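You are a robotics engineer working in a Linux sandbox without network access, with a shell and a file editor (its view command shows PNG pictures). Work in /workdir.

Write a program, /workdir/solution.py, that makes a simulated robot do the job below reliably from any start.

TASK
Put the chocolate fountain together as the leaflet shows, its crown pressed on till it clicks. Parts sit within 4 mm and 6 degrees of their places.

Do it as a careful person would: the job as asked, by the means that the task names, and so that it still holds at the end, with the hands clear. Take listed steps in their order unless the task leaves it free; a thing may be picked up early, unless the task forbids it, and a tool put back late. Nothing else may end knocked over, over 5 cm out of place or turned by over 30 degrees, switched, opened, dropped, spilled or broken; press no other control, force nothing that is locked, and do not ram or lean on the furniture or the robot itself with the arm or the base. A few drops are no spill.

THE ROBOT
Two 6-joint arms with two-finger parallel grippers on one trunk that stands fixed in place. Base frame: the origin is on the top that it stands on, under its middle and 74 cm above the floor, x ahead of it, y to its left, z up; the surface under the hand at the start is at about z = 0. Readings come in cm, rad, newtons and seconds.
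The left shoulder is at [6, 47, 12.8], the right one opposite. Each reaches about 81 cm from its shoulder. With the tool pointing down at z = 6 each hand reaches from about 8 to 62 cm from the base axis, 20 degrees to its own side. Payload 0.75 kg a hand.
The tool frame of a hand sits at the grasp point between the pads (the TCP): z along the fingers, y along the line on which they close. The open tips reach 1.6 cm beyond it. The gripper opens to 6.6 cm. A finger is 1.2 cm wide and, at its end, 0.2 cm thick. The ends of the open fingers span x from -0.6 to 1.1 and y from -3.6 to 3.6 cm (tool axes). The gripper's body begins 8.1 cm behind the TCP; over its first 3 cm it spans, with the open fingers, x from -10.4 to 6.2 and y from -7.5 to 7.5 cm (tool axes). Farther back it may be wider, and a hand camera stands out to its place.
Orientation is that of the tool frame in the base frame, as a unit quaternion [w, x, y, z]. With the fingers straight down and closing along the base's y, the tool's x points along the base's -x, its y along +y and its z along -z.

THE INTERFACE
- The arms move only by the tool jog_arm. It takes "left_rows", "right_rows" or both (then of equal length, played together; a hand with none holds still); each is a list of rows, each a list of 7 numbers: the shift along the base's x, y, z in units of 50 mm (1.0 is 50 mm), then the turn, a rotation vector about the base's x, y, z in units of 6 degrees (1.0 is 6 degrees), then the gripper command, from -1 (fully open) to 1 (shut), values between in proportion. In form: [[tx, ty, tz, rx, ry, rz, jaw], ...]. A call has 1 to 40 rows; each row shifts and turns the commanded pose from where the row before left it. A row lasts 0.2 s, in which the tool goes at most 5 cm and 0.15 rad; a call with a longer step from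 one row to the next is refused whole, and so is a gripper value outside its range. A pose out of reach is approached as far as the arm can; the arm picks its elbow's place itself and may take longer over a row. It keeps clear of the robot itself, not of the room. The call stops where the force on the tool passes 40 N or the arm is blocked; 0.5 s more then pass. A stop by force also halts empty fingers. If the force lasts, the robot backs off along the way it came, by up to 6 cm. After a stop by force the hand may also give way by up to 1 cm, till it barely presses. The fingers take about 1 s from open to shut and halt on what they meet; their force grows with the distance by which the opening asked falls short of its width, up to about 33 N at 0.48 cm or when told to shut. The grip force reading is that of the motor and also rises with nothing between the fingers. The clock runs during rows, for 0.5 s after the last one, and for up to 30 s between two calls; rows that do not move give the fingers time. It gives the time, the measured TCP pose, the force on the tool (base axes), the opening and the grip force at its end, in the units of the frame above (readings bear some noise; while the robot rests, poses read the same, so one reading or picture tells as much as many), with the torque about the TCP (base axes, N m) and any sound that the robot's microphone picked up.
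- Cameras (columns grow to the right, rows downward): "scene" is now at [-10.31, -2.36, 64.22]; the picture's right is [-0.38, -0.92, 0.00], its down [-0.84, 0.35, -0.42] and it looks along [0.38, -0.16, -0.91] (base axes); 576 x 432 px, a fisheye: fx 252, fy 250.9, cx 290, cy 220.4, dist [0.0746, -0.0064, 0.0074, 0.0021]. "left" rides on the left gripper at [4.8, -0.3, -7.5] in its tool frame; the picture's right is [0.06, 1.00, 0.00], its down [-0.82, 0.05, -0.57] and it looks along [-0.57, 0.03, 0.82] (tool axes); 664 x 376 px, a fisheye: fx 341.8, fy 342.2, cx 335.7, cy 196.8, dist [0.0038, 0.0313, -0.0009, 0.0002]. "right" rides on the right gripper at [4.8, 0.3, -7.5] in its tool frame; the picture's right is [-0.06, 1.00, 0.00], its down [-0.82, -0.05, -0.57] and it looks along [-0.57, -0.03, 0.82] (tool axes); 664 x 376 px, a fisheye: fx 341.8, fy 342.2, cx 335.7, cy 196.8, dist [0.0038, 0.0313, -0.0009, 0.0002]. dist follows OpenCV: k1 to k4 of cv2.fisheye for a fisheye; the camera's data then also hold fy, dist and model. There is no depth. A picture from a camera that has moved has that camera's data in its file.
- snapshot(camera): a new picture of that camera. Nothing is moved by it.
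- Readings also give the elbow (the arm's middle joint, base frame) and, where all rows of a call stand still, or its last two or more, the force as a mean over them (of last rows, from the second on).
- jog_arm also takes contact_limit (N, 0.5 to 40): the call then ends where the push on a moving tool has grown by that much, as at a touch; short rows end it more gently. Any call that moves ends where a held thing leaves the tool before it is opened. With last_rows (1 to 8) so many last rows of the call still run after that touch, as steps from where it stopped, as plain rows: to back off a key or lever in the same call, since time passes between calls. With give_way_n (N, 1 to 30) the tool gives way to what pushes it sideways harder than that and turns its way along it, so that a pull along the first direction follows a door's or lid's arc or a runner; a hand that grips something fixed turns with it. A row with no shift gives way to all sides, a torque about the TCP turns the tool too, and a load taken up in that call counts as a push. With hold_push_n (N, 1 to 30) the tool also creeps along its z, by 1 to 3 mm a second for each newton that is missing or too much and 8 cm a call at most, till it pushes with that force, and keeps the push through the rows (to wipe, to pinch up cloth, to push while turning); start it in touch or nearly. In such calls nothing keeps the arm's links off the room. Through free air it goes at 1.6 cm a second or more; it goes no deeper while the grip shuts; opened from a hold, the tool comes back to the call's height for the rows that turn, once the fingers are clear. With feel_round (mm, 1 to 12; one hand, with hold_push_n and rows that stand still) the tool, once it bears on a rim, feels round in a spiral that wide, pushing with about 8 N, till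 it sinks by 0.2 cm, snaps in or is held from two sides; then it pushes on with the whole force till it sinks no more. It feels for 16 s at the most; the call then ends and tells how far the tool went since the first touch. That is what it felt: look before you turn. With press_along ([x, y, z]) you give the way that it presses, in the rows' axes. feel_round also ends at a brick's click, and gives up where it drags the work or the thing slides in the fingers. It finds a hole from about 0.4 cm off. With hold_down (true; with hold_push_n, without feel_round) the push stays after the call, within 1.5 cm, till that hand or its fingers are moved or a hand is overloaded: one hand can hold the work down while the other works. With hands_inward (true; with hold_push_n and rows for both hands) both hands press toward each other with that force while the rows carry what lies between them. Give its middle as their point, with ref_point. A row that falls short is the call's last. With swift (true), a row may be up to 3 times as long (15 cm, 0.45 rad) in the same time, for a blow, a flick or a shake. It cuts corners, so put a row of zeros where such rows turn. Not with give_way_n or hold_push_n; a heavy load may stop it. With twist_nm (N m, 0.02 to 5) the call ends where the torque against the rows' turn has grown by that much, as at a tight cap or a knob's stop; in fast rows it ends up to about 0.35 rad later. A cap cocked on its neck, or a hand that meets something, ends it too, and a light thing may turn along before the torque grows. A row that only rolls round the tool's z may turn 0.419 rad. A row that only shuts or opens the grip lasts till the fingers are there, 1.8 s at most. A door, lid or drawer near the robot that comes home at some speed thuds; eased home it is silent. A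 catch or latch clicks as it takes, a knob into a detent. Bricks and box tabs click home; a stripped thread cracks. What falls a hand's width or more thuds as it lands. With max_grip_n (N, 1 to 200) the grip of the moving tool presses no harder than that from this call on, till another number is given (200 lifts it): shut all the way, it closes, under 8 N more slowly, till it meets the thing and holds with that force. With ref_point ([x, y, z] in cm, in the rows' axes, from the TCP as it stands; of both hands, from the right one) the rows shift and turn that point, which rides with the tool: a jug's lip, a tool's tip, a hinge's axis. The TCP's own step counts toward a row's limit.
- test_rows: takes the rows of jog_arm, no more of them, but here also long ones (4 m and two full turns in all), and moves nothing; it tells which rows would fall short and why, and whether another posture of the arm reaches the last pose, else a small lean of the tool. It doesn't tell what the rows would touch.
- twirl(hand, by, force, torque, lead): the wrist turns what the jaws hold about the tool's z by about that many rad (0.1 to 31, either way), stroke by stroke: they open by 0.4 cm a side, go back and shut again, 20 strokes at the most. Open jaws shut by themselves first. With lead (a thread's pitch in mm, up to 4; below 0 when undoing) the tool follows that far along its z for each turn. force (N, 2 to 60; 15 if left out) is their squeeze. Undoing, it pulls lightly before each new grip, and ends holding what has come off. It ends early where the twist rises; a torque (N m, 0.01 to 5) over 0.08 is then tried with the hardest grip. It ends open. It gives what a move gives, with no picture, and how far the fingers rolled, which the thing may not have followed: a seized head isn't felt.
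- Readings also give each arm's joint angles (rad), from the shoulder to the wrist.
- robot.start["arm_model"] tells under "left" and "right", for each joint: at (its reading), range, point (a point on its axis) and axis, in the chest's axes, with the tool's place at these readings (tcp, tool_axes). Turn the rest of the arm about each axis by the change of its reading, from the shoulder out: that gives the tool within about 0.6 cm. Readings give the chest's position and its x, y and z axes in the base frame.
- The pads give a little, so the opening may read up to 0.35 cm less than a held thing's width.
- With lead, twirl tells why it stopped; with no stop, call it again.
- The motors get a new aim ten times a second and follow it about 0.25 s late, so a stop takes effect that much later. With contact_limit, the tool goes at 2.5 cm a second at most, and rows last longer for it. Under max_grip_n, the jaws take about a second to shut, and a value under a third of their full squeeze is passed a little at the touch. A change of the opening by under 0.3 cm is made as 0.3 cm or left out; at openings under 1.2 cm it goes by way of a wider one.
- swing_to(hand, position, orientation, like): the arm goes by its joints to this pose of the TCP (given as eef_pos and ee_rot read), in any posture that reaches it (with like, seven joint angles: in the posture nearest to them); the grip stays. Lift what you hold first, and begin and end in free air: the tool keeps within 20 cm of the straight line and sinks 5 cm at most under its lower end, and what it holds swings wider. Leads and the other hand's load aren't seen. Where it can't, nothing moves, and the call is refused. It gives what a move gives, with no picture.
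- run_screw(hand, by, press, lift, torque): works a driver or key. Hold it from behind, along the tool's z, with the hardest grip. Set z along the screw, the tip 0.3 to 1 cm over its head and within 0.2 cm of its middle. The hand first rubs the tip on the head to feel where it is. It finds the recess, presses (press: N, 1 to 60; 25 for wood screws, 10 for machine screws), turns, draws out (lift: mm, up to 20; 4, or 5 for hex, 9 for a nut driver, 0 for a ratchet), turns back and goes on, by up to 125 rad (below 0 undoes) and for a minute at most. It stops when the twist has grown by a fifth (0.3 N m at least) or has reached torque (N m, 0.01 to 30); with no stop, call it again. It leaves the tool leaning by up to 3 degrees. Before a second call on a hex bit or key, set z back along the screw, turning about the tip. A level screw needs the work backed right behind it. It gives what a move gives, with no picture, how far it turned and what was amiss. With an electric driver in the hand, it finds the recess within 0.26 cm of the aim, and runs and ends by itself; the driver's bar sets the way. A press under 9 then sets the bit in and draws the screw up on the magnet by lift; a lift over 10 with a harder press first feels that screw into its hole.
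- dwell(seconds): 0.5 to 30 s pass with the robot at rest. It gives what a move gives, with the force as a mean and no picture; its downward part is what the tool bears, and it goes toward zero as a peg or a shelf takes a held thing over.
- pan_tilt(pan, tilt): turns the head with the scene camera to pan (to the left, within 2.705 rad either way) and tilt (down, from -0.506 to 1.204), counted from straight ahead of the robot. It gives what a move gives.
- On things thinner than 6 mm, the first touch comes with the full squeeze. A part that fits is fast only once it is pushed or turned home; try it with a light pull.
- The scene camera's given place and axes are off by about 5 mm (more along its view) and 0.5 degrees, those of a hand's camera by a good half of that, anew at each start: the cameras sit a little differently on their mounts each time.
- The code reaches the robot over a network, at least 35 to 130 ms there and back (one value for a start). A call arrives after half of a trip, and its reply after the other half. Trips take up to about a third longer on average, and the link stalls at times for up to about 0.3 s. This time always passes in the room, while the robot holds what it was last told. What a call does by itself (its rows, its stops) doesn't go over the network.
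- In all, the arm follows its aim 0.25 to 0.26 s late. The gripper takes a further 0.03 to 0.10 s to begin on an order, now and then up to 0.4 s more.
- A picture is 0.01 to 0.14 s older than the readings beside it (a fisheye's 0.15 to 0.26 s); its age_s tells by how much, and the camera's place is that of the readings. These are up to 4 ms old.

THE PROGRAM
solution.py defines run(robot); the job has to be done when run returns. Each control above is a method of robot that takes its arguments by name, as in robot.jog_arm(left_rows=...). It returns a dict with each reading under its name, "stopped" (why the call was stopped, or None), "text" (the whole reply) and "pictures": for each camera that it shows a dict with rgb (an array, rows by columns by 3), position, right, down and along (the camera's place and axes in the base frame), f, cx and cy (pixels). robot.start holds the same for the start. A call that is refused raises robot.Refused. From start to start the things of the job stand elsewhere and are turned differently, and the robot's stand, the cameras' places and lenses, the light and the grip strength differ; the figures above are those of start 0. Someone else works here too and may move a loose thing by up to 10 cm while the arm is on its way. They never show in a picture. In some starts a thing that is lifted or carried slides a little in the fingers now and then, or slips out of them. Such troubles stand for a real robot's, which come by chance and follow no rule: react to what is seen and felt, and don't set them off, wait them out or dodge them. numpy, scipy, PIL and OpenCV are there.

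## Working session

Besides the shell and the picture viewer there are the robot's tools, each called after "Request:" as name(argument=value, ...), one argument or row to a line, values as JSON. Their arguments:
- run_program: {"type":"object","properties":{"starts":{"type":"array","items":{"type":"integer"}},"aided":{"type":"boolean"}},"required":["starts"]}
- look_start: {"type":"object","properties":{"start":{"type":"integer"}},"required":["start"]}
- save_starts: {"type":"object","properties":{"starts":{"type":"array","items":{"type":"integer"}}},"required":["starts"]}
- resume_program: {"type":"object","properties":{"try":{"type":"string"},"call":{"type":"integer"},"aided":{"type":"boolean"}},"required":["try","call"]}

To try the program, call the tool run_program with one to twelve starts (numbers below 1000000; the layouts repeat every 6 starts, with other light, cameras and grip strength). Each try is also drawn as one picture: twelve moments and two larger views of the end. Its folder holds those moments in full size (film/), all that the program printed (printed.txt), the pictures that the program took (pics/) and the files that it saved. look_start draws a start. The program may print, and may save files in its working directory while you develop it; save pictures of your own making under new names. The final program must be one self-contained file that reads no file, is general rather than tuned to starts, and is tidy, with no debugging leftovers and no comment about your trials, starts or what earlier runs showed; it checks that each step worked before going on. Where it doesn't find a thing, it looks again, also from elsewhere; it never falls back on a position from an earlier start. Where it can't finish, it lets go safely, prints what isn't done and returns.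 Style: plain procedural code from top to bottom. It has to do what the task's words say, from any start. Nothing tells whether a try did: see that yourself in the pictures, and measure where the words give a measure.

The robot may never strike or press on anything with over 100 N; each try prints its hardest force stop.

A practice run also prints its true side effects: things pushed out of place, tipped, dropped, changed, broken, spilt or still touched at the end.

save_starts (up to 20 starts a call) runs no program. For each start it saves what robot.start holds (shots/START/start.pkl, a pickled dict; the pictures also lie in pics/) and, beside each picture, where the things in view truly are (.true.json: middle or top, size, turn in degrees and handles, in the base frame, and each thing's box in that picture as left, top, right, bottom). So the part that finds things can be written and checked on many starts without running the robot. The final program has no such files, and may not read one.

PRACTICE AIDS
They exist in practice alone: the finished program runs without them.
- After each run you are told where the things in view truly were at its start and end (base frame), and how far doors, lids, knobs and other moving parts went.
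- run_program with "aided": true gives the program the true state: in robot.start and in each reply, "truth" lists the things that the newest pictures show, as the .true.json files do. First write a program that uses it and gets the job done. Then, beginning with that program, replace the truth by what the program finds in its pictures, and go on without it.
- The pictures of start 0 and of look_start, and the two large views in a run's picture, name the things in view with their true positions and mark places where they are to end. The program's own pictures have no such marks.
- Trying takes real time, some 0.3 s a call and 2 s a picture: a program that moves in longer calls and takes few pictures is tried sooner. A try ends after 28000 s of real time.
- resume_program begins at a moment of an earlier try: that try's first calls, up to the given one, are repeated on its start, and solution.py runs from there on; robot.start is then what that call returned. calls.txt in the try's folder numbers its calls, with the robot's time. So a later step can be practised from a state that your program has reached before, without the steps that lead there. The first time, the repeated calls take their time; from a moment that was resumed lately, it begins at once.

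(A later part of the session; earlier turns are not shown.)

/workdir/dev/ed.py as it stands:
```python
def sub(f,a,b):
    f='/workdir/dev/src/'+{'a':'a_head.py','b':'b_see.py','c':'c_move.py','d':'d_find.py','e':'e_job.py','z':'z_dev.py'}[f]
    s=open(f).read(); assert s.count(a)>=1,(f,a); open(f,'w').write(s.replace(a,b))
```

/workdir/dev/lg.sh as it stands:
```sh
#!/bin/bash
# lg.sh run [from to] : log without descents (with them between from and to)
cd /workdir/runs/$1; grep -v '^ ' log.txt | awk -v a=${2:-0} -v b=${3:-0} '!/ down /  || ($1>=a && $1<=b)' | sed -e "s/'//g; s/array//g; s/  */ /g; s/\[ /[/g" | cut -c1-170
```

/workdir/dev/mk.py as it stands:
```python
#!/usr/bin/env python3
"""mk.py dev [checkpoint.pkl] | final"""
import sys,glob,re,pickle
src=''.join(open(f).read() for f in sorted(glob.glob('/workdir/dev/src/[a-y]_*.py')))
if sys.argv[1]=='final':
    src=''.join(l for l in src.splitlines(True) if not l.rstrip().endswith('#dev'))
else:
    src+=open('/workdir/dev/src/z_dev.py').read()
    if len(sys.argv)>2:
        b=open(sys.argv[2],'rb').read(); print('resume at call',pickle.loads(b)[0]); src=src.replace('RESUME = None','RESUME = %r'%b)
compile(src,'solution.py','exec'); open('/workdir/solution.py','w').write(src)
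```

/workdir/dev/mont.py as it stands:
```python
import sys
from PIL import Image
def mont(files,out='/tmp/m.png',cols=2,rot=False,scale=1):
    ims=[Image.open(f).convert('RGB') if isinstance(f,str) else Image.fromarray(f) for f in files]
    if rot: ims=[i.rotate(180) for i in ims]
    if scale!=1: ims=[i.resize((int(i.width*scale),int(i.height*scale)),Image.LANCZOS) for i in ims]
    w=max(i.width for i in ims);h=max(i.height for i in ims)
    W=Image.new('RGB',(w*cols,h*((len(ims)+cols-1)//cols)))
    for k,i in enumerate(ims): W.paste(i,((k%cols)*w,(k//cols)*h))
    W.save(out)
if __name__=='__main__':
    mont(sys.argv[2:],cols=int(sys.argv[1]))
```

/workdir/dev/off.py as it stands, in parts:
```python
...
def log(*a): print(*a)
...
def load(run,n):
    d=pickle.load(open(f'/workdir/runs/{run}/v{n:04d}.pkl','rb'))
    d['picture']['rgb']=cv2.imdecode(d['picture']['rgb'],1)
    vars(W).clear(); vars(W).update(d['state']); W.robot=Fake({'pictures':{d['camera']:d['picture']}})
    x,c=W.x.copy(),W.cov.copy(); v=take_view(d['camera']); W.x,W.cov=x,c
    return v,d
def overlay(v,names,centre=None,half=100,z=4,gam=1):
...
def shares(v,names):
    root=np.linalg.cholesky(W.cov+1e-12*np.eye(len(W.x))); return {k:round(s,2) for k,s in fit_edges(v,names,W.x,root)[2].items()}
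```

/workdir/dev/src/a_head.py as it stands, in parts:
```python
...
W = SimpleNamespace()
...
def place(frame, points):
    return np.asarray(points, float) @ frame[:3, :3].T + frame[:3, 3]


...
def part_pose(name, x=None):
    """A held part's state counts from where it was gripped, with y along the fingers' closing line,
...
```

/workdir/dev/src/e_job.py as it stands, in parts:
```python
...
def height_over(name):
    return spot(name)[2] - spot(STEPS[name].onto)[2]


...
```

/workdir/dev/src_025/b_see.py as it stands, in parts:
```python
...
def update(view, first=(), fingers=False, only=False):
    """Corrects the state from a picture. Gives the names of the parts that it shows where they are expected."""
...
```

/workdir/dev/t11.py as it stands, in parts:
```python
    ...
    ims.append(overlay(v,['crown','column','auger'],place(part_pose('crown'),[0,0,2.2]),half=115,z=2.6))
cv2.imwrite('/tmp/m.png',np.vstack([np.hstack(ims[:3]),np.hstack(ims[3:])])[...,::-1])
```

Request:
run_program(
  starts=[6,9,11,7],
  aided=true,
)

```text
start 6: the program ran to its end; ended at 552 s after 556 calls; force stops 0; side effects: none; picture: runs/026_start6/film.png
truly, at the start (base frame, cm): fountain base middle [18.3, 1.1, 4.7], turned -94.0 degrees; fountain basin middle [4.6, 24.9, 1.7], turned -102.0 degrees; fountain column middle [35.3, 12.1, 8.3], turned -75.0 degrees; auger middle [32.6, 29.9, 9.8], turned -91.0 degrees; large tier middle [24.4, -31.0, 2.3], turned -91.0 degrees; medium tier middle [10.0, -16.1, 2.1], turned -85.0 degrees; small tier middle [7.8, -32.5, 1.9], turned -119.0 degrees; fountain crown middle [23.1, -18.0, 1.4], turned -88.0 degrees; leaflet middle [45.3, -17.4, 13.3], turned -96.0 degrees; auger holder middle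 [32.6, 29.9, 1.4], turned -92.0 degrees
truly, at the end (base frame, cm): fountain base middle [18.3, 1.1, 4.7], turned -94.0 degrees; fountain basin middle [18.3, 1.2, 8.7], turned -69.0 degrees; fountain column middle [18.3, 1.2, 15.7], turned -49.0 degrees; auger middle [18.3, 1.1, 16.2], turned -92.0 degrees; large tier middle [18.3, 1.2, 13.1], turned -71.0 degrees; medium tier middle [18.3, 1.3, 17.1], turned -103.0 degrees; small tier middle [18.3, 1.3, 20.7], turned 153.0 degrees; fountain crown middle [18.3, 1.2, 24.3], turned -81.0 degrees; auger holder middle [32.3, 30.0, 1.4], turned -92.0 degrees; taper candle middle [19.9, -84.0, 7.0], turned -90.0 degrees; taper candle middle [14.1, -84.0, 7.0], turned -90.0 degrees
auger: the auger sticks on the way down
The fountain is put together, and its crown has clicked.

start 9: the program ran to its end; ended at 504 s after 471 calls; force stops 0; side effects: none; picture: runs/026_start9/film.png
truly, at the start (base frame, cm): fountain base middle [16.2, 1.2, 4.7], turned -104.0 degrees; fountain basin middle [3.6, 23.4, 1.7], turned -95.0 degrees; fountain column middle [19.7, 20.5, 8.3], turned -56.0 degrees; auger middle [30.4, 17.7, 9.8], turned -80.0 degrees; large tier middle [18.8, -28.3, 2.3], turned -93.0 degrees; medium tier middle [1.7, -16.5, 2.1], turned -99.0 degrees; small tier middle [1.9, -30.2, 1.9], turned -82.0 degrees; fountain crown middle [12.4, -14.5, 1.4], turned -90.0 degrees; leaflet middle [47.6, -19.3, 13.3], turned -105.0 degrees; auger holder middle [30.4, 17.7, 1.4], turned -80.0 degrees
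truly, at the end (base frame, cm): fountain base middle [16.2, 1.2, 4.7], turned -104.0 degrees; fountain basin middle [16.2, 1.2, 8.7], turned -81.0 degrees; fountain column middle [16.3, 1.3, 15.7], turned -56.0 degrees; auger middle [16.2, 1.2, 16.2], turned -73.0 degrees; large tier middle [16.3, 1.2, 13.1], turned -94.0 degrees; medium tier middle [16.2, 1.3, 17.1], turned -143.0 degrees; small tier middle [16.2, 1.3, 20.7], turned -171.0 degrees; fountain crown middle [16.3, 1.3, 24.3], turned -96.0 degrees; taper candle middle [19.9, -84.0, 7.0], turned -90.0 degrees; taper candle middle [14.1, -84.0, 7.0], turned -90.0 degrees
basin: the basin is not where it should be
small tier: something is in the way of the fingers at the small tier
The fountain is put together, and its crown has clicked.

start 11: the program ran to its end; ended at 468 s after 456 calls; force stops 0; side effects: none; picture: runs/026_start11/film.png
truly, at the start (base frame, cm): fountain base middle [19.9, 0.7, 4.7], turned -81.0 degrees; fountain basin middle [7.0, 22.5, 1.7], turned -84.0 degrees; fountain column middle [22.9, 14.2, 8.3], turned -84.0 degrees; auger middle [34.1, 25.5, 9.8], turned -81.0 degrees; large tier middle [23.4, -30.1, 2.3], turned -76.0 degrees; medium tier middle [-0.3, -12.5, 2.1], turned -81.0 degrees; small tier middle [2.7, -26.0, 1.9], turned -81.0 degrees; fountain crown middle [26.5, -14.9, 1.4], turned -91.0 degrees; leaflet middle [49.5, -21.4, 13.3], turned -107.0 degrees; auger holder middle [34.1, 25.5, 1.4], turned -81.0 degrees
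truly, at the end (base frame, cm): fountain base middle [19.9, 0.7, 4.7], turned -81.0 degrees; fountain basin middle [19.9, 0.7, 8.7], turned -69.0 degrees; fountain column middle [19.9, 0.8, 15.7], turned -92.0 degrees; auger middle [19.9, 0.7, 16.2], turned -67.0 degrees; large tier middle [20.0, 0.8, 13.1], turned -69.0 degrees; medium tier middle [19.9, 0.9, 17.1], turned -116.0 degrees; small tier middle [20.0, 0.8, 20.7], turned -138.0 degrees; fountain crown middle [19.9, 0.8, 24.3], turned -88.0 degrees; auger holder middle [33.8, 25.5, 1.4], turned -81.0 degrees; leaflet middle [49.5, -21.4, 13.3], turned -107.0 degrees; taper candle middle [19.9, -84.0, 7.0], turned -90.0 degrees
basin: the base is not where it should be
The fountain is put together, and its crown has clicked.

start 7: the program ran to its end; ended at 492 s after 490 calls; force stops 0; side effects: none; picture: runs/026_start7/film.png
truly, at the start (base frame, cm): fountain base middle [16.6, 3.5, 4.7], turned -78.0 degrees; fountain basin middle [6.6, 25.0, 1.7], turned -89.0 degrees; fountain column middle [30.8, 14.2, 8.3], turned -115.0 degrees; auger middle [32.2, 25.7, 9.8], turned -73.0 degrees; large tier middle [20.6, -33.8, 2.3], turned -75.0 degrees; medium tier middle [0.4, -18.4, 2.1], turned -94.0 degrees; small tier middle [1.9, -31.4, 1.9], turned -95.0 degrees; fountain crown middle [17.1, -17.0, 1.4], turned -57.0 degrees; auger holder middle [32.2, 25.7, 1.4], turned -73.0 degrees; leaflet middle [50.5, -18.6, 13.3], turned -105.0 degrees
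truly, at the end (base frame, cm): fountain base middle [16.6, 3.5, 4.7], turned -78.0 degrees; fountain basin middle [16.6, 3.5, 8.7], turned -53.0 degrees; fountain column middle [16.6, 3.5, 15.7], turned -67.0 degrees; auger middle [16.6, 3.4, 16.2], turned -66.0 degrees; large tier middle [16.6, 3.5, 13.1], turned -98.0 degrees; medium tier middle [16.6, 3.6, 17.1], turned -126.0 degrees; small tier middle [16.6, 3.5, 20.7], turned 168.0 degrees; fountain crown middle [16.6, 3.5, 24.3], turned -47.0 degrees; auger holder middle [31.9, 25.8, 1.4], turned -73.0 degrees; taper candle middle [19.9, -84.0, 7.0], turned -90.0 degrees
crown: the crown is not where it should be
crown: the right arm was stopped: stopped in row 8 (right hand): the held thing left the tool; the commanded pose is now the measured one
The fountain is put together, and its crown has clicked.
```

```bash
cd /workdir/dev; for r in 6 9 11 7; do echo == $r; ./lg.sh 026_start$r | grep -E -B3 -A3 'TROUBLE' | cut -c1-160;  ./lg.sh 026_start$r | grep -E 'caught|lowered|press|end t' | tr '\n' ';'; echo; done
```

```text
== 6
224 lowered 13.8
230 lowered 13.61
236 lowered 13.59
237 TROUBLE the auger sticks on the way down
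239 go left [24. 40. 25.] heading 240 lean 57 room 7.0 slack 0.15 keys 2 top 46 way room 2.4 margin 1.2 failed 1
241 go right [24. -50. 33.] heading 180 lean 0 room 19.3 slack 0.23 keys 2 top 33 way room 6.1 margin 1.2 failed 0
244 look scene [basin, large, mediu, small, crown] 
87 lowered 7.11;138 caught 2.27;155 caught 2.38;174 lowered 0.45;224 lowered 13.8;230 lowered 13.61;236 lowered 13.59;282 lowered 0.47;355 lowered 3.53;425 lowered 7.65;496 lowered 11.46;550 lowered 15.72;551 press 15 15.43 [0.1, 0.8, 14.5] True;556 end t=552 wall 1063 cpu 47 {jog_arm: (58, 212), pan_tilt: (3, 6), snapshot: (77, 200), test_rows: (64, 42), jog_arm1: (354, 543)};
== 9
45 look left [] basin d=[-0.29 5.63 -0. ] tilt 0.1/0 MISSING [basin]
46 look left [] basin d=[-0.29 5.63 -0. ] tilt 0.1/0 MISSING [basin]
47 look left [] basin d=[-0.29 5.63 -0. ] tilt 0.1/0 MISSING [basin]
47 TROUBLE the basin is not where it should be
50 go left [24. 50. 33.] heading 180 lean 0 room 21.4 slack 0.19 keys 2 top 33 way room 4.6 margin 1.2 failed 0
53 look scene [base, large, mediu, small, crown] 
53 look scene [colum] colum d=[0.36 0.06 0.03] tilt 0.1/0 
--
355 look right [small] small d=[0.59 0.07 -0.02] tilt 0.0/0 
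356 !! jog_arm None ["right hand out of reach, approached as far as the arm can: row 2 (row 2: the arm would meet the robots body; short by 0.4 cm and 0.0 rad)"
357 !! jog_arm None ["right hand out of reach, approached as far as the arm can: row 1 (row 1: the arm would meet the robots body; short by 0.3 cm and 0.0 rad)"
359 TROUBLE something is in the way of the fingers at the small tier
362 go right [24. -50. 33.] heading 180 lean 0 room 18.4 slack 0.18 keys 2 top 33 way room 4.4 margin 1.2 failed 0
365 look scene [basin, colum, crown] 
365 look scene [small] small d=[0.49 0.12 0. ] tilt 0.0/0 
99 lowered 7.07;144 lowered 0.32;205 lowered 0.42;276 lowered 3.48;334 lowered 7.64;411 lowered 11.41;465 lowered 15.67;466 press 15 15.47 [1.5, 1.1, 14.1] True;471 end t=504 wall 932 cpu 45 {jog_arm: (53, 199), pan_tilt: (3, 4), snapshot: (70, 179), test_rows: (60, 49), jog_arm1: (285, 443)};
== 11
56 look left [basin] basin d=[0.03 -0.25 -0.07] tilt 1.7/1 base d=[-0.27 -0.29 0.02] tilt 0.1/0 
58 go left [19.96 0.75 15.36] heading 224 lean 35 room 2.1 slack 0.26 keys 4 top 35 way room 2.6 margin 1.2 failed 0
63 look left [basin] basin d=[-0.14 -0.27 -0. ] tilt 0.3/0 base d=[-0.27 -0.29 0.02] tilt 0.1/0 
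63 TROUBLE the base is not where it should be
65 go left [24. 50. 25.] heading 180 lean 35 room 9.9 slack 0.03 keys 4 top 25 way room 2.4 margin 1.2 failed 0
68 look scene [base, colum, large, mediu, small, crown] 
70 go left [20.02 0.76 15.39] heading 224 lean 35 room 2.1 slack 0.26 keys 4 top 26 way room 2.6 margin 1.2 failed 0
94 lowered 7.19;138 lowered 0.36;199 lowered 0.28;265 caught 7.31;290 lowered 3.6;347 lowered 7.62;400 lowered 11.45;450 lowered 15.64;451 press 15 15.47 [0.8, 0.3, 15.7] True;456 end t=468 wall 931 cpu 39 {jog_arm: (51, 215), pan_tilt: (2, 4), snapshot: (64, 173), test_rows: (51, 44), jog_arm1: (288, 445)};
== 7
397 look right [] crown d=[-5.67 4. -0.08] tilt 0.2/0 MISSING [crown]
398 look right [] crown d=[-5.67 4. -0.08] tilt 0.2/0 MISSING [crown]
399 look right [] crown d=[-5.67 4. -0.08] tilt 0.2/0 MISSING [crown]
399 TROUBLE the crown is not where it should be
402 go right [24. -50. 33.] heading 180 lean 0 room 20.9 slack 0.23 keys 2 top 33 way room 7.4 margin 1.2 failed 0
405 look scene [basin] 
405 look scene [crown] crown d=[-0.35 0.04 -0.05] tilt 0.0/0 
--
420 look right [crown] crown d=[-0.36 0.01 -0.09] tilt 1.0/1 base d=[-0.34 -0.06 0.07] tilt 0.1/0 
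422 go right [16.56 3.1 30.47] heading 120 lean 35 room 6.5 slack 0.12 keys 4 top 34 way room 2.5 margin 1.2 failed 0
423 !! jog_arm stopped in row 8 (right hand): the held thing left the tool; the commanded pose is now the measured one [heard: thud, stopped in row 8 (right han
423 TROUBLE the right arm was stopped: stopped in row 8 (right hand): the held thing left the tool; the commanded pose is now the measured one
426 go right [24. -50. 33.] heading 180 lean 0 room 20.9 slack 0.23 keys 2 top 33 way room 12.2 margin 1.2 failed 0
429 look scene [basin] 
429 look scene [crown] crown d=[-0.38 0.01 -0.05] tilt 0.0/0 
80 lowered 7.04;128 lowered 0.34;191 lowered 0.49;258 lowered 3.57;325 lowered 7.62;385 lowered 11.43;471 lowered 16.05;484 lowered 15.66;485 press 15 15.5 [0.1, -1.1, 16.2] True;490 end t=492 wall 948 cpu 39 {jog_arm: (58, 205), pan_tilt: (3, 3), snapshot: (76, 196), test_rows: (56, 36), jog_arm1: (297, 456)};
```

```bash
cd /workdir/dev; ./lg.sh 026_start7 | sed -n '/^395/,/^450/p' | head -40;  ./lg.sh 026_start7 | awk '$1>=390 && $1<=445'; sed -n '421,426p' /workdir/runs/026_start7/calls.txt | cut -c1-700; ./lg.sh 026_start6 200 240 | awk '$1>=190 && $1<=290'
```

```text
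390 go right [17.28 -17.31 9.41] heading 152 lean 35 room 4.6 slack 0.45 keys 4 top 31 way room 2.6 margin 1.2 failed 0
392 look right [crown, basin] crown d=[-0.37 0. -0.08] tilt 0.2/0 
397 look right [] crown d=[-5.67 4. -0.08] tilt 0.2/0 MISSING [crown]
398 look right [] crown d=[-5.67 4. -0.08] tilt 0.2/0 MISSING [crown]
399 look right [] crown d=[-5.67 4. -0.08] tilt 0.2/0 MISSING [crown]
399 TROUBLE the crown is not where it should be
402 go right [24. -50. 33.] heading 180 lean 0 room 20.9 slack 0.23 keys 2 top 33 way room 7.4 margin 1.2 failed 0
405 look scene [basin] 
405 look scene [crown] crown d=[-0.35 0.04 -0.05] tilt 0.0/0 
405 found crown [22.05 -20.96 -0. ] score 0.83
407 go right [22.44 -21.34 9.45] heading 136 lean 35 room 3.3 slack 0.68 keys 2 top 34 way room 5.5 margin 1.2 failed 0
409 look right [crown] crown d=[-0.33 -0.03 -0.05] tilt 0.0/0 
414 look right [crown] crown d=[-0.32 0.05 -0.06] tilt 0.0/0 
418 gripped 5.07 32.7 (([0.01, -0.13, -0.11]), ([-0.01, -0.01, -0. ]))
420 look right [crown] crown d=[-0.36 0.01 -0.09] tilt 1.0/1 base d=[-0.34 -0.06 0.07] tilt 0.1/0 
422 go right [16.56 3.1 30.47] heading 120 lean 35 room 6.5 slack 0.12 keys 4 top 34 way room 2.5 margin 1.2 failed 0
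423 !! jog_arm stopped in row 8 (right hand): the held thing left the tool; the commanded pose is now the measured one [heard: thud, stopped in row 8 (right hand): the he
423 TROUBLE the right arm was stopped: stopped in row 8 (right hand): the held thing left the tool; the commanded pose is now the measured one
426 go right [24. -50. 33.] heading 180 lean 0 room 20.9 slack 0.23 keys 2 top 33 way room 12.2 margin 1.2 failed 0
429 look scene [basin] 
429 look scene [crown] crown d=[-0.38 0.01 -0.05] tilt 0.0/0 
429 found crown [23.32 -18.09 -0. ] score 0.85
431 go right [23.6 -18.57 9.45] heading 120 lean 35 room 4.6 slack 0.55 keys 2 top 34 way room 5.5 margin 1.2 failed 0
433 look right [crown] crown d=[-0.36 0.03 -0.05] tilt 0.2/0 
438 look right [crown] crown d=[-0.37 0.08 -0.06] tilt 0.2/0 
442 gripped 5.04 33.1 (([0.09, 0.07, 0.24]), ([-0.01, -0. , -0. ]))
444 look right [crown] crown d=[-0.39 0.01 -0.08] tilt 1.3/1 base d=[-0.34 -0.07 0.1 ] tilt 0.1/0 
421 420.3 s test_rows
422 420.3 s test_rows
423 422.8 s jog_arm
424 424.5 s jog_arm
425 426.5 s jog_arm
426 426.6 s test_rows
190 look left [auger] auger d=[-0.65 0.05 0.01] tilt 0.1/0 
195 gripped 0.86 32.8 (([-0.06, -0.01, 0.19]), ([-0. , 0.01, -0.01]))
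197 look left [auger] auger d=[-0.68 0.08 -0.09] tilt 0.7/1 base d=[-0.1 0.06 -0.04] tilt 0.2/0 
198 go right [23.21 -4.19 32.72] heading 130 lean 85 room 8.0 slack 0.52 keys 2 top 34 way room 6.6 margin 1.2 failed 1
200 look right [colum, basin] colum d=[-0.21 -0.01 -0.1 ] tilt 0.3/0 
202 go left [18.49 1.81 45.81] heading 240 lean 55 room 4.2 slack 0.26 keys 5 top 46 way room 1.4 margin 1.2 failed 0
203 down [-0.76 -0.35 -1.59] [-1.5 1.35 -0.44] owed 0.00 F [-2.3, 5.4, -6.6]
204 down [-0.31 0.25 -0.85] [-0.9 0.07 -0.37] owed 0.00 F [3.2, -6.1, 5.4]
205 down [0.07 0.17 -0.75] [-0.21 -0.07 0.22] owed 0.00 F [3.0, -6.1, 5.8]
206 down [0.02 -0.02 -0.22] [-0.16 -0.21 -0.01] owed 0.03 F [2.8, -7.0, 5.0]
207 down [0.01 0.03 -0.05] [-0. -0.17 -0.03] owed 0.02 F [2.9, -6.4, 5.2]
208 look right [colum, basin] colum d=[-0.21 -0.05 -0.07] tilt 0.3/0 
208 look righto [auger] auger d=[-0.17 -0.01 -0.04] tilt 0.3/1 base d=[-0.04 0.02 -0.1 ] tilt 0.2/0 
208 down [0.39 0.11 -0.55] [0.16 -0.23 0.35] owed 0.00 F [2.9, -6.4, 5.2]
209 down [0.07 -0.14 -0.07] [0.05 -0.24 0.24] owed 0.00 F [3.6, -6.6, 4.7]
209 down [0.07 -0.14 -0.67] [0.05 -0.24 0.24] owed 0.00 F [3.6, -6.6, 4.7]
210 down [0.03 -0.02 -0.19] [0.24 -0.48 -0.1 ] owed 0.03 F [2.9, -6.1, 4.8]
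211 down [0.02 0.05 -0.04] [0.25 -0.5 -0.13] owed 0.01 F [3.3, -6.5, 4.8]
212 look right [colum, basin] colum d=[-0.16 -0.05 -0.08] tilt 0.3/0 
212 look righto [auger] auger d=[-0.24 -0.02 -0.06] tilt 0.6/1 base d=[-0.04 0.03 -0.12] tilt 0.2/0 
212 down [0.04 0.03 -0.99] [0.25 -0.58 -0.17] owed 0.00 F [3.3, -6.5, 4.8]
213 down [0.02 -0.03 -0.65] [0.13 -0.47 -0.02] owed 0.03 F [3.0, -5.2, 4.5]
214 down [-0.06 0.06 -0.24] [0.32 -0.63 -0.06] owed 0.01 F [2.9, -5.0, 4.6]
215 down [-0.06 0.05 -0.02] [0.35 -0.72 -0.39] owed 0.00 F [4.7, -4.7, 4.1]
216 down [-0.02 -0.02 0.1 ] [0.37 -0.74 -0.43] owed 0.00 F [3.6, -4.4, 5.7]
216 down [-0.01 -0.02 -1.05] [0.37 -0.74 -0.43] owed 0.00 F [3.6, -4.4, 5.7]
217 down [0.04 -0.11 -0.74] [0.35 -0.81 -0.59] owed 0.00 F [3.9, -5.7, 3.7]
218 down [0.02 -0.1 -0.45] [0.36 -0.73 -0.59] owed 0.00 F [3.3, -5.8, 3.3]
219 down [-0.01 -0.07 -0.2 ] [0.42 -0.75 -0.79] owed 0.03 F [3.2, -5.5, 4.4]
220 down [-0.01 -0.09 -0.04] [0.35 -0.81 -0.77] owed 0.01 F [2.3, -5.7, 4.6]
220 down [-0.2 -0.25 -14.64] [0.35 -0.81 -0.77] owed 0.00 F [2.3, -5.7, 4.6]
221 down [-0.05 -0.15 -13.46] [0.46 -0.99 -1.23] owed 0.01 F [4.3, -4.6, 2.5]
222 down [0.15 -0.07 -12.36] [0.53 -1.05 -1.33] owed 0.05 F [4.8, -4.6, 2.6]
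223 down [0.48 -0.32 -12.33] [2.24 -0.89 -1.58] owed 1.22 F [2.5, -3.2, 7.8]
224 lowered 13.8
225 down [0.58 -0.47 -14.2 ] [1.33 -0.72 -0.67] owed 0.00 F [-2.5, 4.8, -4.9]
226 down [0.33 -0.07 -12.92] [1.41 -0.97 -0.99] owed 0.00 F [0.1, -2.9, 2.2]
227 down [0.24 -0.1 -12.36] [1.91 -1.42 -1.16] owed 0.65 F [2.4, -3.3, 6.4]
228 down [0.23 -0.12 -12.35] [2.13 -1.54 -1.17] owed 0.89 F [1.8, -4.0, 6.7]
229 down [0.21 -0.26 -12.35] [2.28 -1.4 -1.37] owed 1.13 F [2.3, -2.9, 6.8]
230 lowered 13.61
231 down [0.12 -0.42 -13.89] [1.86 -1.01 -1.08] owed 0.00 F [-2.8, 4.2, -3.5]
232 down [-0.08 -0.1 -12.82] [1.25 -1.55 -1.98] owed 0.07 F [3.0, -3.7, 2.9]
233 down [0.06 -0.21 -12.32] [2.38 -1.41 -2.2 ] owed 0.76 F [2.6, -3.7, 6.5]
234 down [0.07 -0.2 -12.3 ] [2.55 -1.49 -2.29] owed 0.99 F [2.9, -3.6, 6.9]
235 down [0.21 -0.27 -12.29] [2.82 -1.35 -2.25] owed 1.24 F [2.5, -3.0, 7.7]
236 lowered 13.59
237 TROUBLE the auger sticks on the way down
239 go left [24. 40. 25.] heading 240 lean 57 room 7.0 slack 0.15 keys 2 top 46 way room 2.4 margin 1.2 failed 1
241 go right [24. -50. 33.] heading 180 lean 0 room 19.3 slack 0.23 keys 2 top 33 way room 6.1 margin 1.2 failed 0
244 look scene [basin, large, mediu, small, crown] 
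245 go right [23.13 -4.24 32.64] heading 130 lean 85 room 8.0 slack 0.52 keys 2 top 34 way room 6.6 margin 1.2 failed 1
247 look right [colum, basin] colum d=[-0.22 -0.06 -0.11] tilt 0.3/0 
249 go left [18.52 1.83 45.84] heading 240 lean 55 room 4.4 slack 0.27 keys 2 top 46 way room 2.5 margin 1.2 failed 0
253 look right [colum, basin] colum d=[-0.19 -0.03 -0.08] tilt 0.3/0 
253 look righto [auger] auger d=[-0.26 0.03 -0.11] tilt 0.9/1 base d=[-0.07 0.07 -0.15] tilt 0.2/0 
257 look right [colum, basin] colum d=[-0.17 -0.04 -0.07] tilt 0.3/0 
257 look righto [auger] auger d=[-0.26 0.03 -0.15] tilt 0.8/0 base d=[-0.07 0.06 -0.15] tilt 0.2/0 
282 lowered 0.47
286 look left [auger, basin, colum, large, mediu, small, crown] auger d=[-0.14 0.08 -0.07] tilt 0.3/0 
286 ===== large tier t=294 wall 619
287 go left [24. 50. 33.] heading 180 lean 0 room 21.4 slack 0.24 keys 2 top 33 way room 1.2 margin 1.2 failed 0
290 go right [24.41 -31.54 11.66] heading 96 lean 51 room 2.5 slack 0.31 keys 2 top 32 way room 4.9 margin 1.2 failed 0
```

```bash
cd /workdir/dev; python3 - <<'E'
exec(open('off.py').read())
ims=[]
L=open(f'/workdir/runs/026_start11/log.txt').read().splitlines()
for n in [int(l.split()[0]) for l in L if ' look left' in l and 'basin d=' in l and 'base d=' in l][1:4]:
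    run='026_start11'
    v,d=load(run,n)
    s=update(v,['basin'])
    im=overlay(v,['base','basin'],place(part_pose('basin'),[0,0,0]),60,4,0.6)
    cv2.putText(im,f'{run} {n} {s}',(3,14),0,0.42,(255,255,0),1)
    ims.append(im); print(run,n,s,shares(v,['basin','base']), height_over('basin'), np.sqrt(np.diag(W.cov)[W.at['base']]))
cv2.imwrite('/tmp/m.png',np.hstack(ims)[...,::-1])
E
./lg.sh 026_start11 | awk '$1>=50 && $1<=100'
```

```text
026_start11 63 ['basin'] {'basin': np.float64(0.57), 'base': np.float64(0.38)} 11.580021395188579 [0.13 0.11 0.05 0.   0.  ]
026_start11 75 ['basin', 'base'] {'basin': np.float64(0.58), 'base': np.float64(0.49)} 11.710960250667846 [0.13 0.08 0.07 0.   0.  ]
026_start11 79 ['basin', 'base'] {'basin': np.float64(0.58), 'base': np.float64(0.42)} 10.674949283382253 [0.13 0.08 0.07 0.   0.  ]
50 look left [basin] basin d=[0.04 -0.19 -0.01] tilt 0.2/0 
54 gripped 5.52 32.1 (([0.07, -0.08, 0.07]), ([0.01, 0. , -0. ]))
56 look left [basin] basin d=[0.03 -0.25 -0.07] tilt 1.7/1 base d=[-0.27 -0.29 0.02] tilt 0.1/0 
58 go left [19.96 0.75 15.36] heading 224 lean 35 room 2.1 slack 0.26 keys 4 top 35 way room 2.6 margin 1.2 failed 0
63 look left [basin] basin d=[-0.14 -0.27 -0. ] tilt 0.3/0 base d=[-0.27 -0.29 0.02] tilt 0.1/0 
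63 TROUBLE the base is not where it should be
65 go left [24. 50. 25.] heading 180 lean 35 room 9.9 slack 0.03 keys 4 top 25 way room 2.4 margin 1.2 failed 0
68 look scene [base, colum, large, mediu, small, crown] 
70 go left [20.02 0.76 15.39] heading 224 lean 35 room 2.1 slack 0.26 keys 4 top 26 way room 2.6 margin 1.2 failed 0
75 look left [basin, base] basin d=[-0.15 -0.38 0.2 ] tilt 0.4/1 base d=[-0.21 -0.28 -0.01] tilt 0.1/0 
79 look left [basin, base] basin d=[-0.17 -0.34 0.16] tilt 0.2/1 base d=[-0.22 -0.31 -0.02] tilt 0.1/0 
94 lowered 7.19
97 look left [basin, base, crown] basin d=[-0.25 -0.3 0.02] tilt 0.1/0 
97 ===== column t=116 wall 264
99 go left [23.02 14.46 22.39] heading 256 lean 58 room 2.6 slack 0.63 keys 4 top 22 way room 3.1 margin 1.2 failed 0
```

View /tmp/m.png

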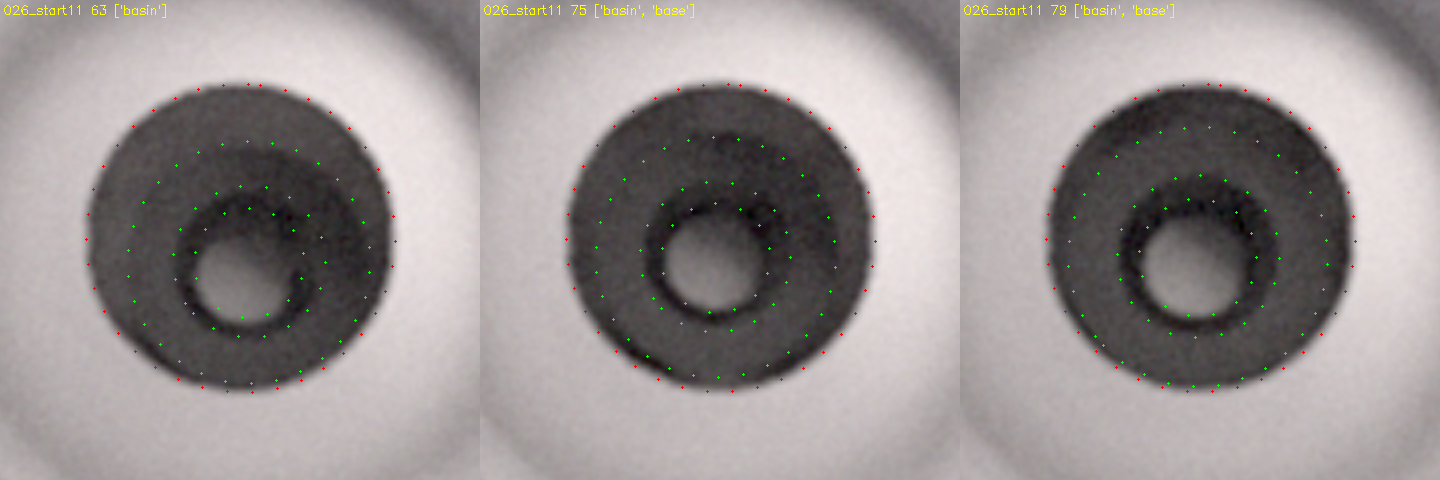

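```bash
cd /workdir/dev; python3 - <<'E'
from ed import sub
sub('a','clear=19, gates=[16.6], seat=-0.4)','clear=19, gates=[16.6, 13.6], seat=-0.4)')
sub('e','''    lead = step.grip if "tier" in name or name == "auger" and height < 10 else 0
''','''    lead = step.grip if "tier" in name else max(0, step.gates[0] - height)
''')
sub('z',"""            if r.get('stopped') or odd: log('  !!', k, r.get('stopped'), str(odd)[:300])
""","""            if r.get('stopped') or odd: log('  !!', k, r.get('stopped'), str(odd)[:300])
            if r.get('stopped'): log('  at', r.get('left_eef_pos'), r.get('right_eef_pos'), r.get('left_opening'), r.get('right_opening'), 't', r.get('t'))
""")
E
./mk.py dev
```

```text
(no output)
```

Request:
run_program(
  starts=[8,10,12,13,14,15],
  aided=true,
)

```text
start 8: the program ran to its end; ended at 496 s after 471 calls; force stops 0; side effects: none; picture: runs/027_start8/film.png
truly, at the start (base frame, cm): fountain base middle [14.9, 3.6, 4.7], turned -94.0 degrees; fountain basin middle [7.4, 26.1, 1.7], turned -74.0 degrees; fountain column middle [25.2, 20.0, 8.3], turned -78.0 degrees; auger middle [25.0, 29.9, 9.8], turned -94.0 degrees; large tier middle [19.0, -31.3, 2.3], turned -92.0 degrees; medium tier middle [-0.4, -15.1, 2.1], turned -84.0 degrees; small tier middle [1.3, -28.4, 1.9], turned -108.0 degrees; fountain crown middle [13.3, -14.9, 1.4], turned -110.0 degrees; leaflet middle [44.1, -19.5, 13.3], turned -97.0 degrees; auger holder middle [25.0, 29.9, 1.4], turned -94.0 degrees
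truly, at the end (base frame, cm): fountain base middle [14.9, 3.6, 4.7], turned -94.0 degrees; fountain basin middle [14.9, 3.6, 8.7], turned -4.0 degrees; fountain column middle [14.9, 3.7, 15.7], turned -29.0 degrees; auger middle [14.9, 3.6, 16.2], turned -65.0 degrees; large tier middle [14.9, 3.7, 13.1], turned 156.0 degrees; medium tier middle [14.9, 3.7, 17.1], turned -107.0 degrees; small tier middle [14.9, 3.7, 20.7], turned -171.0 degrees; fountain crown middle [14.9, 3.7, 24.3], turned -140.0 degrees; auger holder middle [24.7, 30.0, 1.4], turned -94.0 degrees; leaflet middle [44.1, -19.5, 13.3], turned -97.0 degrees; taper candle middle [19.9, -84.0, 7.0], turned -90.0 degrees
basin: the basin is not where it should be
The fountain is put together, and its crown has clicked.

start 10: the program ran to its end; ended at 558 s after 537 calls; force stops 0; side effects: none; picture: runs/027_start10/film.png
truly, at the start (base frame, cm): fountain base middle [17.9, 2.8, 4.7], turned -83.0 degrees; fountain basin middle [9.1, 23.3, 1.7], turned -92.0 degrees; fountain column middle [28.1, 16.6, 8.3], turned -94.0 degrees; auger middle [31.9, 27.5, 9.8], turned -68.0 degrees; large tier middle [22.9, -33.0, 2.3], turned -117.0 degrees; medium tier middle [-0.5, -14.4, 2.1], turned -90.0 degrees; small tier middle [5.7, -32.2, 1.9], turned -56.0 degrees; fountain crown middle [10.0, -17.4, 1.4], turned -71.0 degrees; leaflet middle [46.2, -28.4, 13.3], turned -91.0 degrees; auger holder middle [31.9, 27.5, 1.4], turned -68.0 degrees
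truly, at the end (base frame, cm): fountain base middle [17.9, 2.8, 4.7], turned -83.0 degrees; fountain basin middle [17.8, 2.8, 8.7], turned -102.0 degrees; fountain column middle [17.9, 2.9, 15.7], turned -38.0 degrees; auger middle [17.9, 2.8, 16.2], turned -52.0 degrees; large tier middle [17.9, 2.9, 13.1], turned -110.0 degrees; medium tier middle [17.9, 2.9, 17.1], turned -129.0 degrees; small tier middle [17.9, 2.8, 20.7], turned -160.0 degrees; fountain crown middle [17.9, 2.9, 24.3], turned -103.0 degrees; leaflet middle [46.2, -28.4, 13.3], turned -91.0 degrees; auger holder middle [31.5, 27.6, 1.4], turned -68.0 degrees; taper candle middle [19.9, -84.0, 7.0], turned -90.0 degrees; taper candle middle [14.1, -84.0, 7.0], turned -90.0 degrees
column: the left hand finds no clear way
small tier: something is in the way of the fingers at the small tier
The fountain is put together, and its crown has clicked.

start 12: the program ran to its end; ended at 519 s after 514 calls; force stops 0; side effects: none; picture: runs/027_start12/film.png
truly, at the start (base frame, cm): fountain base middle [18.3, 1.1, 4.7], turned -94.0 degrees; fountain basin middle [4.6, 24.9, 1.7], turned -102.0 degrees; fountain column middle [35.3, 12.1, 8.3], turned -75.0 degrees; auger middle [32.6, 29.9, 9.8], turned -91.0 degrees; large tier middle [24.4, -31.0, 2.3], turned -91.0 degrees; medium tier middle [10.0, -16.1, 2.1], turned -85.0 degrees; small tier middle [7.8, -32.5, 1.9], turned -119.0 degrees; fountain crown middle [23.1, -18.0, 1.4], turned -88.0 degrees; leaflet middle [45.3, -17.4, 13.3], turned -96.0 degrees; auger holder middle [32.6, 29.9, 1.4], turned -92.0 degrees
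truly, at the end (base frame, cm): fountain base middle [18.3, 1.1, 4.7], turned -94.0 degrees; fountain basin middle [18.4, 1.2, 8.7], turned -70.0 degrees; fountain column middle [18.3, 1.2, 15.7], turned -49.0 degrees; auger middle [18.3, 1.1, 16.2], turned -91.0 degrees; large tier middle [18.3, 1.2, 13.1], turned -76.0 degrees; medium tier middle [18.3, 1.3, 17.1], turned -103.0 degrees; small tier middle [18.3, 1.3, 20.7], turned 173.0 degrees; fountain crown middle [18.3, 1.2, 24.3], turned -90.0 degrees; auger holder middle [32.3, 29.9, 1.4], turned -91.0 degrees; taper candle middle [19.9, -84.0, 7.0], turned -90.0 degrees; taper candle middle [14.1, -84.0, 7.0], turned -90.0 degrees
small tier: the right arm was stopped: stopped in row 9 (right hand): the held thing left the tool; the commanded pose is now the measured one
The fountain is put together, and its crown has clicked.

start 13: the program ran to its end; ended at 646 s after 635 calls; force stops 0; side effects: none; picture: runs/027_start13/film.png
truly, at the start (base frame, cm): fountain base middle [16.6, 3.5, 4.7], turned -78.0 degrees; fountain basin middle [6.6, 25.0, 1.7], turned -89.0 degrees; fountain column middle [30.8, 14.2, 8.3], turned -115.0 degrees; auger middle [32.2, 25.7, 9.8], turned -73.0 degrees; large tier middle [20.6, -33.8, 2.3], turned -75.0 degrees; medium tier middle [0.4, -18.4, 2.1], turned -94.0 degrees; small tier middle [1.9, -31.4, 1.9], turned -95.0 degrees; fountain crown middle [17.1, -17.0, 1.4], turned -57.0 degrees; auger holder middle [32.2, 25.7, 1.4], turned -73.0 degrees; leaflet middle [50.5, -18.6, 13.3], turned -105.0 degrees
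truly, at the end (base frame, cm): fountain base middle [16.6, 3.4, 4.7], turned -78.0 degrees; fountain basin middle [16.6, 3.4, 8.7], turned -41.0 degrees; fountain column middle [16.6, 3.4, 15.7], turned -67.0 degrees; auger middle [23.8, 19.0, 1.9], turned 138.0 degrees; large tier middle [20.6, -33.8, 2.3], turned -75.0 degrees; medium tier middle [0.4, -18.4, 2.1], turned -94.0 degrees; small tier middle [1.9, -31.4, 1.9], turned -95.0 degrees; fountain crown middle [17.1, -17.0, 1.4], turned -57.0 degrees; auger holder middle [31.8, 25.8, 1.4], turned -73.0 degrees; taper candle middle [19.9, -84.0, 7.0], turned -90.0 degrees
auger: the auger doesn't go in
auger: the auger doesn't go in
auger: the auger doesn't go in
auger: the auger doesn't go in
auger: the auger doesn't go in
Stopped: the auger could not be fitted. Not fitted: auger, large tier, medium tier, small tier, crown.

start 14: the program ran to its end; ended at 556 s after 548 calls; force stops 0; side effects: ft basin was dropped, not set down; picture: runs/027_start14/film.png
truly, at the start (base frame, cm): fountain base middle [14.9, 3.6, 4.7], turned -94.0 degrees; fountain basin middle [7.4, 26.1, 1.7], turned -74.0 degrees; fountain column middle [25.2, 20.0, 8.3], turned -78.0 degrees; auger middle [25.0, 29.9, 9.8], turned -94.0 degrees; large tier middle [19.0, -31.3, 2.3], turned -92.0 degrees; medium tier middle [-0.4, -15.1, 2.1], turned -84.0 degrees; small tier middle [1.3, -28.4, 1.9], turned -108.0 degrees; fountain crown middle [13.3, -14.9, 1.4], turned -110.0 degrees; leaflet middle [44.0, -19.6, 13.3], turned -97.0 degrees; auger holder middle [25.0, 29.9, 1.4], turned -94.0 degrees
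truly, at the end (base frame, cm): fountain base middle [14.9, 3.6, 4.7], turned -94.0 degrees; fountain basin middle [14.9, 3.6, 8.7], turned -69.0 degrees; fountain column middle [14.9, 3.7, 15.7], turned -29.0 degrees; auger middle [14.9, 3.6, 16.2], turned -66.0 degrees; large tier middle [15.0, 3.7, 13.1], turned 162.0 degrees; medium tier middle [15.0, 3.7, 17.1], turned -116.0 degrees; small tier middle [15.0, 3.7, 20.7], turned -166.0 degrees; fountain crown middle [14.9, 3.7, 24.3], turned -140.0 degrees; auger holder middle [24.9, 30.0, 1.4], turned -94.0 degrees; leaflet middle [44.0, -19.6, 13.3], turned -97.0 degrees; taper candle middle [19.9, -84.0, 7.0], turned -90.0 degrees
basin: the left arm was stopped: stopped in row 8 (left hand): the held thing left the tool; the commanded pose is now the measured one
basin: the left arm was stopped: stopped in row 10 (left hand): the held thing left the tool; the commanded pose is now the measured one
medium tier: the right arm was stopped: stopped in row 6 (right hand): the held thing left the tool; the commanded pose is now the measured one
The fountain is put together, and its crown has clicked.

start 15: the program ran to its end; ended at 468 s after 450 calls; force stops 0; side effects: none; picture: runs/027_start15/film.png
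truly, at the start (base frame, cm): fountain base middle [16.2, 1.2, 4.7], turned -104.0 degrees; fountain basin middle [3.6, 23.4, 1.7], turned -95.0 degrees; fountain column middle [19.7, 20.5, 8.3], turned -56.0 degrees; auger middle [30.4, 17.7, 9.8], turned -80.0 degrees; large tier middle [18.8, -28.3, 2.3], turned -93.0 degrees; medium tier middle [1.7, -16.5, 2.1], turned -99.0 degrees; small tier middle [1.9, -30.2, 1.9], turned -82.0 degrees; fountain crown middle [12.4, -14.5, 1.4], turned -90.0 degrees; leaflet middle [47.6, -19.3, 13.3], turned -105.0 degrees; auger holder middle [30.4, 17.7, 1.4], turned -80.0 degrees
truly, at the end (base frame, cm): fountain base middle [16.2, 1.2, 4.7], turned -104.0 degrees; fountain basin middle [16.2, 1.3, 8.7], turned -64.0 degrees; fountain column middle [16.2, 1.3, 15.7], turned -62.0 degrees; auger middle [16.3, 1.2, 16.2], turned -70.0 degrees; large tier middle [16.2, 1.3, 13.1], turned -99.0 degrees; medium tier middle [16.2, 1.3, 17.1], turned -140.0 degrees; small tier middle [16.1, 1.3, 20.7], turned -170.0 degrees; fountain crown middle [16.2, 1.3, 24.3], turned -98.0 degrees; taper candle middle [19.9, -84.0, 7.0], turned -90.0 degrees
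The fountain is put together, and its crown has clicked.
```

```bash
cd /workdir/dev; for r in 14 12; do echo == $r; ./lg.sh 027_start$r | grep -E -B5 -A7 'TROUBLE' | cut -c1-170;  done; for r in 8 10 12 13 14 15; do ./lg.sh 027_start$r | grep -E 'caught|lowered|press' | tr '\n' ';'; echo; done
```

```text
== 14
54 gripped 5.53 21.2 (([-0.03, 0.04, 0.21]), ([-0.01, -0.01, 0.01]))
56 look left [basin] basin d=[-0.17 -0.39 0.05] tilt 0.9/1 base d=[-0.37 -0.36 0.01] tilt 0.0/0 
58 go left [14.8 3.67 15.32] heading 240 lean 25 room 0.8 slack 0.07 keys 4 top 23 way room 2.5 margin 1.2 failed 0
59 !! jog_arm stopped in row 8 (left hand): the held thing left the tool; the commanded pose is now the measured one [heard: thud, stopped in row 8 (left hand): the held 
59 at [8.18, 25.88, 22.62] [24.97, -49.3, 33.72] 0.98 6.6 t 71.1
59 TROUBLE the left arm was stopped: stopped in row 8 (left hand): the held thing left the tool; the commanded pose is now the measured one
62 go left [24. 50. 33.] heading 180 lean 0 room 20.7 slack 0.22 keys 2 top 33 way room 13.9 margin 1.2 failed 0
65 look scene [base, large, mediu, small, crown] 
65 look scene [colum] colum d=[-0.31 -0.47 0.03] tilt 0.0/0 
65 found column [24.89 19.53 0. ] score 0.82
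65 look scene [basin] basin d=[-0.21 -0.28 0. ] tilt 0.1/0 
65 found basin [7.19 25.71 0. ] score 0.88
66 !! test_rows None ["left hand would fall short: row 2 (row 2: the arm would meet the robots body; short by 0.4 cm and 0.0 rad; no clear posture reaches the last pose f
--
88 gripped 5.5 21.2 (([0.09, 0.08, 0.12]), ([-0. , 0.01, -0.01]))
90 look left [basin] basin d=[-0.19 -0.39 0.05] tilt 1.5/1 base d=[-0.38 -0.36 0.01] tilt 0.1/0 
92 go left [14.72 3.56 15.39] heading 240 lean 24 room 0.8 slack 0.06 keys 4 top 15 way room 1.5 margin 1.2 failed 0
93 !! jog_arm stopped in row 10 (left hand): the held thing left the tool; the commanded pose is now the measured one [heard: thud, stopped in row 10 (left hand): the hel
93 at [10.95, 16.66, 14.83] [24.98, -49.31, 33.69] 0.13 6.6 t 102.5
93 TROUBLE the left arm was stopped: stopped in row 10 (left hand): the held thing left the tool; the commanded pose is now the measured one
96 go left [24. 50. 33.] heading 180 lean 0 room 20.7 slack 0.22 keys 2 top 33 way room 8.4 margin 1.2 failed 0
99 look scene [base, large, mediu, small, crown] 
99 look scene [colum] colum d=[-0.32 -0.47 0.03] tilt 0.0/0 
99 found column [24.88 19.54 0. ] score 0.82
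99 look scene [basin] basin d=[-0.26 -0.32 0. ] tilt 0.0/0 
99 found basin [8.64 21.48 0. ] score 0.90
101 go left [8.92 21.96 9.4 ] heading 240 lean 35 room 3.6 slack 0.22 keys 2 top 33 way room 4.3 margin 1.2 failed 0
--
353 look right [mediu, basin] mediu d=[-0.63 -0.11 0. ] tilt 0.3/0 
360 look right [mediu] mediu d=[-0.65 -0.07 -0. ] tilt 0.3/0 
366 gripped 4.42 20.5 (([-0.07, -0. , 0.31]), ([-0. , -0. , 0.01]))
367 !! jog_arm stopped in row 6 (right hand): the held thing left the tool; the commanded pose is now the measured one [stopped in row 6 (right hand): the held thing left
367 at [24.24, 50.73, 34.1] [-0.08, -14.9, 7.47] 6.6 0.0 t 376.0
367 TROUBLE the right arm was stopped: stopped in row 6 (right hand): the held thing left the tool; the commanded pose is now the measured one
370 go right [24. -50. 33.] heading 180 lean 0 room 18.0 slack 0.23 keys 2 top 33 way room 8.0 margin 1.2 failed 0
373 look scene [basin, colum, small, crown] 
373 look scene [mediu] mediu d=[-0.65 -0.28 0. ] tilt 0.0/0 
373 found medium tier [-1.05 -15.58 0. ] score 1.04
375 go right [-0.49 -15.87 11.31] heading 152 lean 53 room 1.9 slack 0.04 keys 2 top 33 way room 6.2 margin 1.2 failed 0
377 look right [mediu] mediu d=[-0.73 -0.2 -0. ] tilt 0.0/0 
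382 look right [mediu] mediu d=[-0.73 -0.18 -0. ] tilt 0.2/0 
== 12
376 gripped 3.84 32.8 (([0.06, 0.09, 0.13]), ([0., 0., 0.]))
378 look right [small] small d=[-0.2 0.29 0.03] tilt 6.4/7 base d=[-0.56 1. -0.11] tilt 0.1/0 
380 go right [17.94 1.77 31.89] heading 120 lean 52 room 4.7 slack 0.21 keys 4 top 36 way room 3.0 margin 1.2 failed 0
381 !! jog_arm stopped in row 9 (right hand): the held thing left the tool; the commanded pose is now the measured one [stopped in row 9 (right hand): the held thing left
381 at [25.0, 51.4, 34.64] [10.66, -24.58, 17.23] 6.6 0.0 t 385.0
381 TROUBLE the right arm was stopped: stopped in row 9 (right hand): the held thing left the tool; the commanded pose is now the measured one
384 go right [24. -50. 33.] heading 180 lean 0 room 20.4 slack 0.22 keys 2 top 33 way room 13.6 margin 1.2 failed 0
387 look scene [crown] 
387 look scene [small] small d=[-0.29 0.19 0. ] tilt 0.0/0 
387 found small tier [8.41 -26.81 0. ] score 0.91
388 !! test_rows None ["right hand would fall short: row 2 (row 2: the arm would meet the robots body; short by 0.4 cm and 0.0 rad; no clear posture reaches the last pose
390 go right [9. -26.94 10.9 ] heading 168 lean 45 room 3.6 slack 0.45 keys 2 top 33 way room 6.1 margin 1.2 failed 1
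392 look right [small] small d=[-0.3 0.22 0. ] tilt 0.0/0 
105 lowered 7.02;150 lowered 0.36;221 lowered 0.51;295 lowered 3.64;352 lowered 7.63;398 lowered 11.45;441 caught 18.04;465 lowered 15.64;466 press 15 15.48 [-0.3, -2.0, 14.7] True;
77 lowered 7.09;135 caught 2.25;154 lowered 0.45;221 lowered 0.41;284 caught 7.3;304 lowered 3.6;371 lowered 7.64;458 caught 14.6;485 lowered 11.48;531 lowered 15.62;532 press 15 15.36 [0.9, 2.0, 16.2] True;
84 lowered 7.14;136 lowered 0.34;211 lowered 0.38;285 lowered 3.6;348 lowered 7.63;430 caught 14.62;457 lowered 11.46;508 lowered 15.66;509 press 15 15.52 [1.1, -1.0, 14.6] True;
81 lowered 7.02;129 lowered 0.35;190 caught 13.59;206 caught 13.71;223 caught 13.77;236 caught 13.72;278 caught 13.8;294 caught 13.67;309 caught 13.87;323 caught 13.75;371 caught 13.89;388 caught 13.82;406 caught 13.85;422 caught 13.84;471 caught 13.79;487 caught 13.87;503 caught 13.82;518 caught 13.93;568 caught 13.82;584 caught 13.9;598 caught 13.96;613 caught 13.93;
137 lowered 7.0;186 lowered 0.39;245 caught 13.74;274 lowered 0.42;346 lowered 3.51;432 lowered 7.64;492 lowered 11.52;542 lowered 15.73;543 press 15 15.48 [0.1, -0.7, 15.4] True;
78 lowered 7.11;132 lowered 0.34;203 lowered 0.37;277 lowered 3.49;336 lowered 7.62;388 lowered 11.41;444 lowered 15.55;445 press 15 15.31 [1.3, 1.3, 15.0] True;
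```

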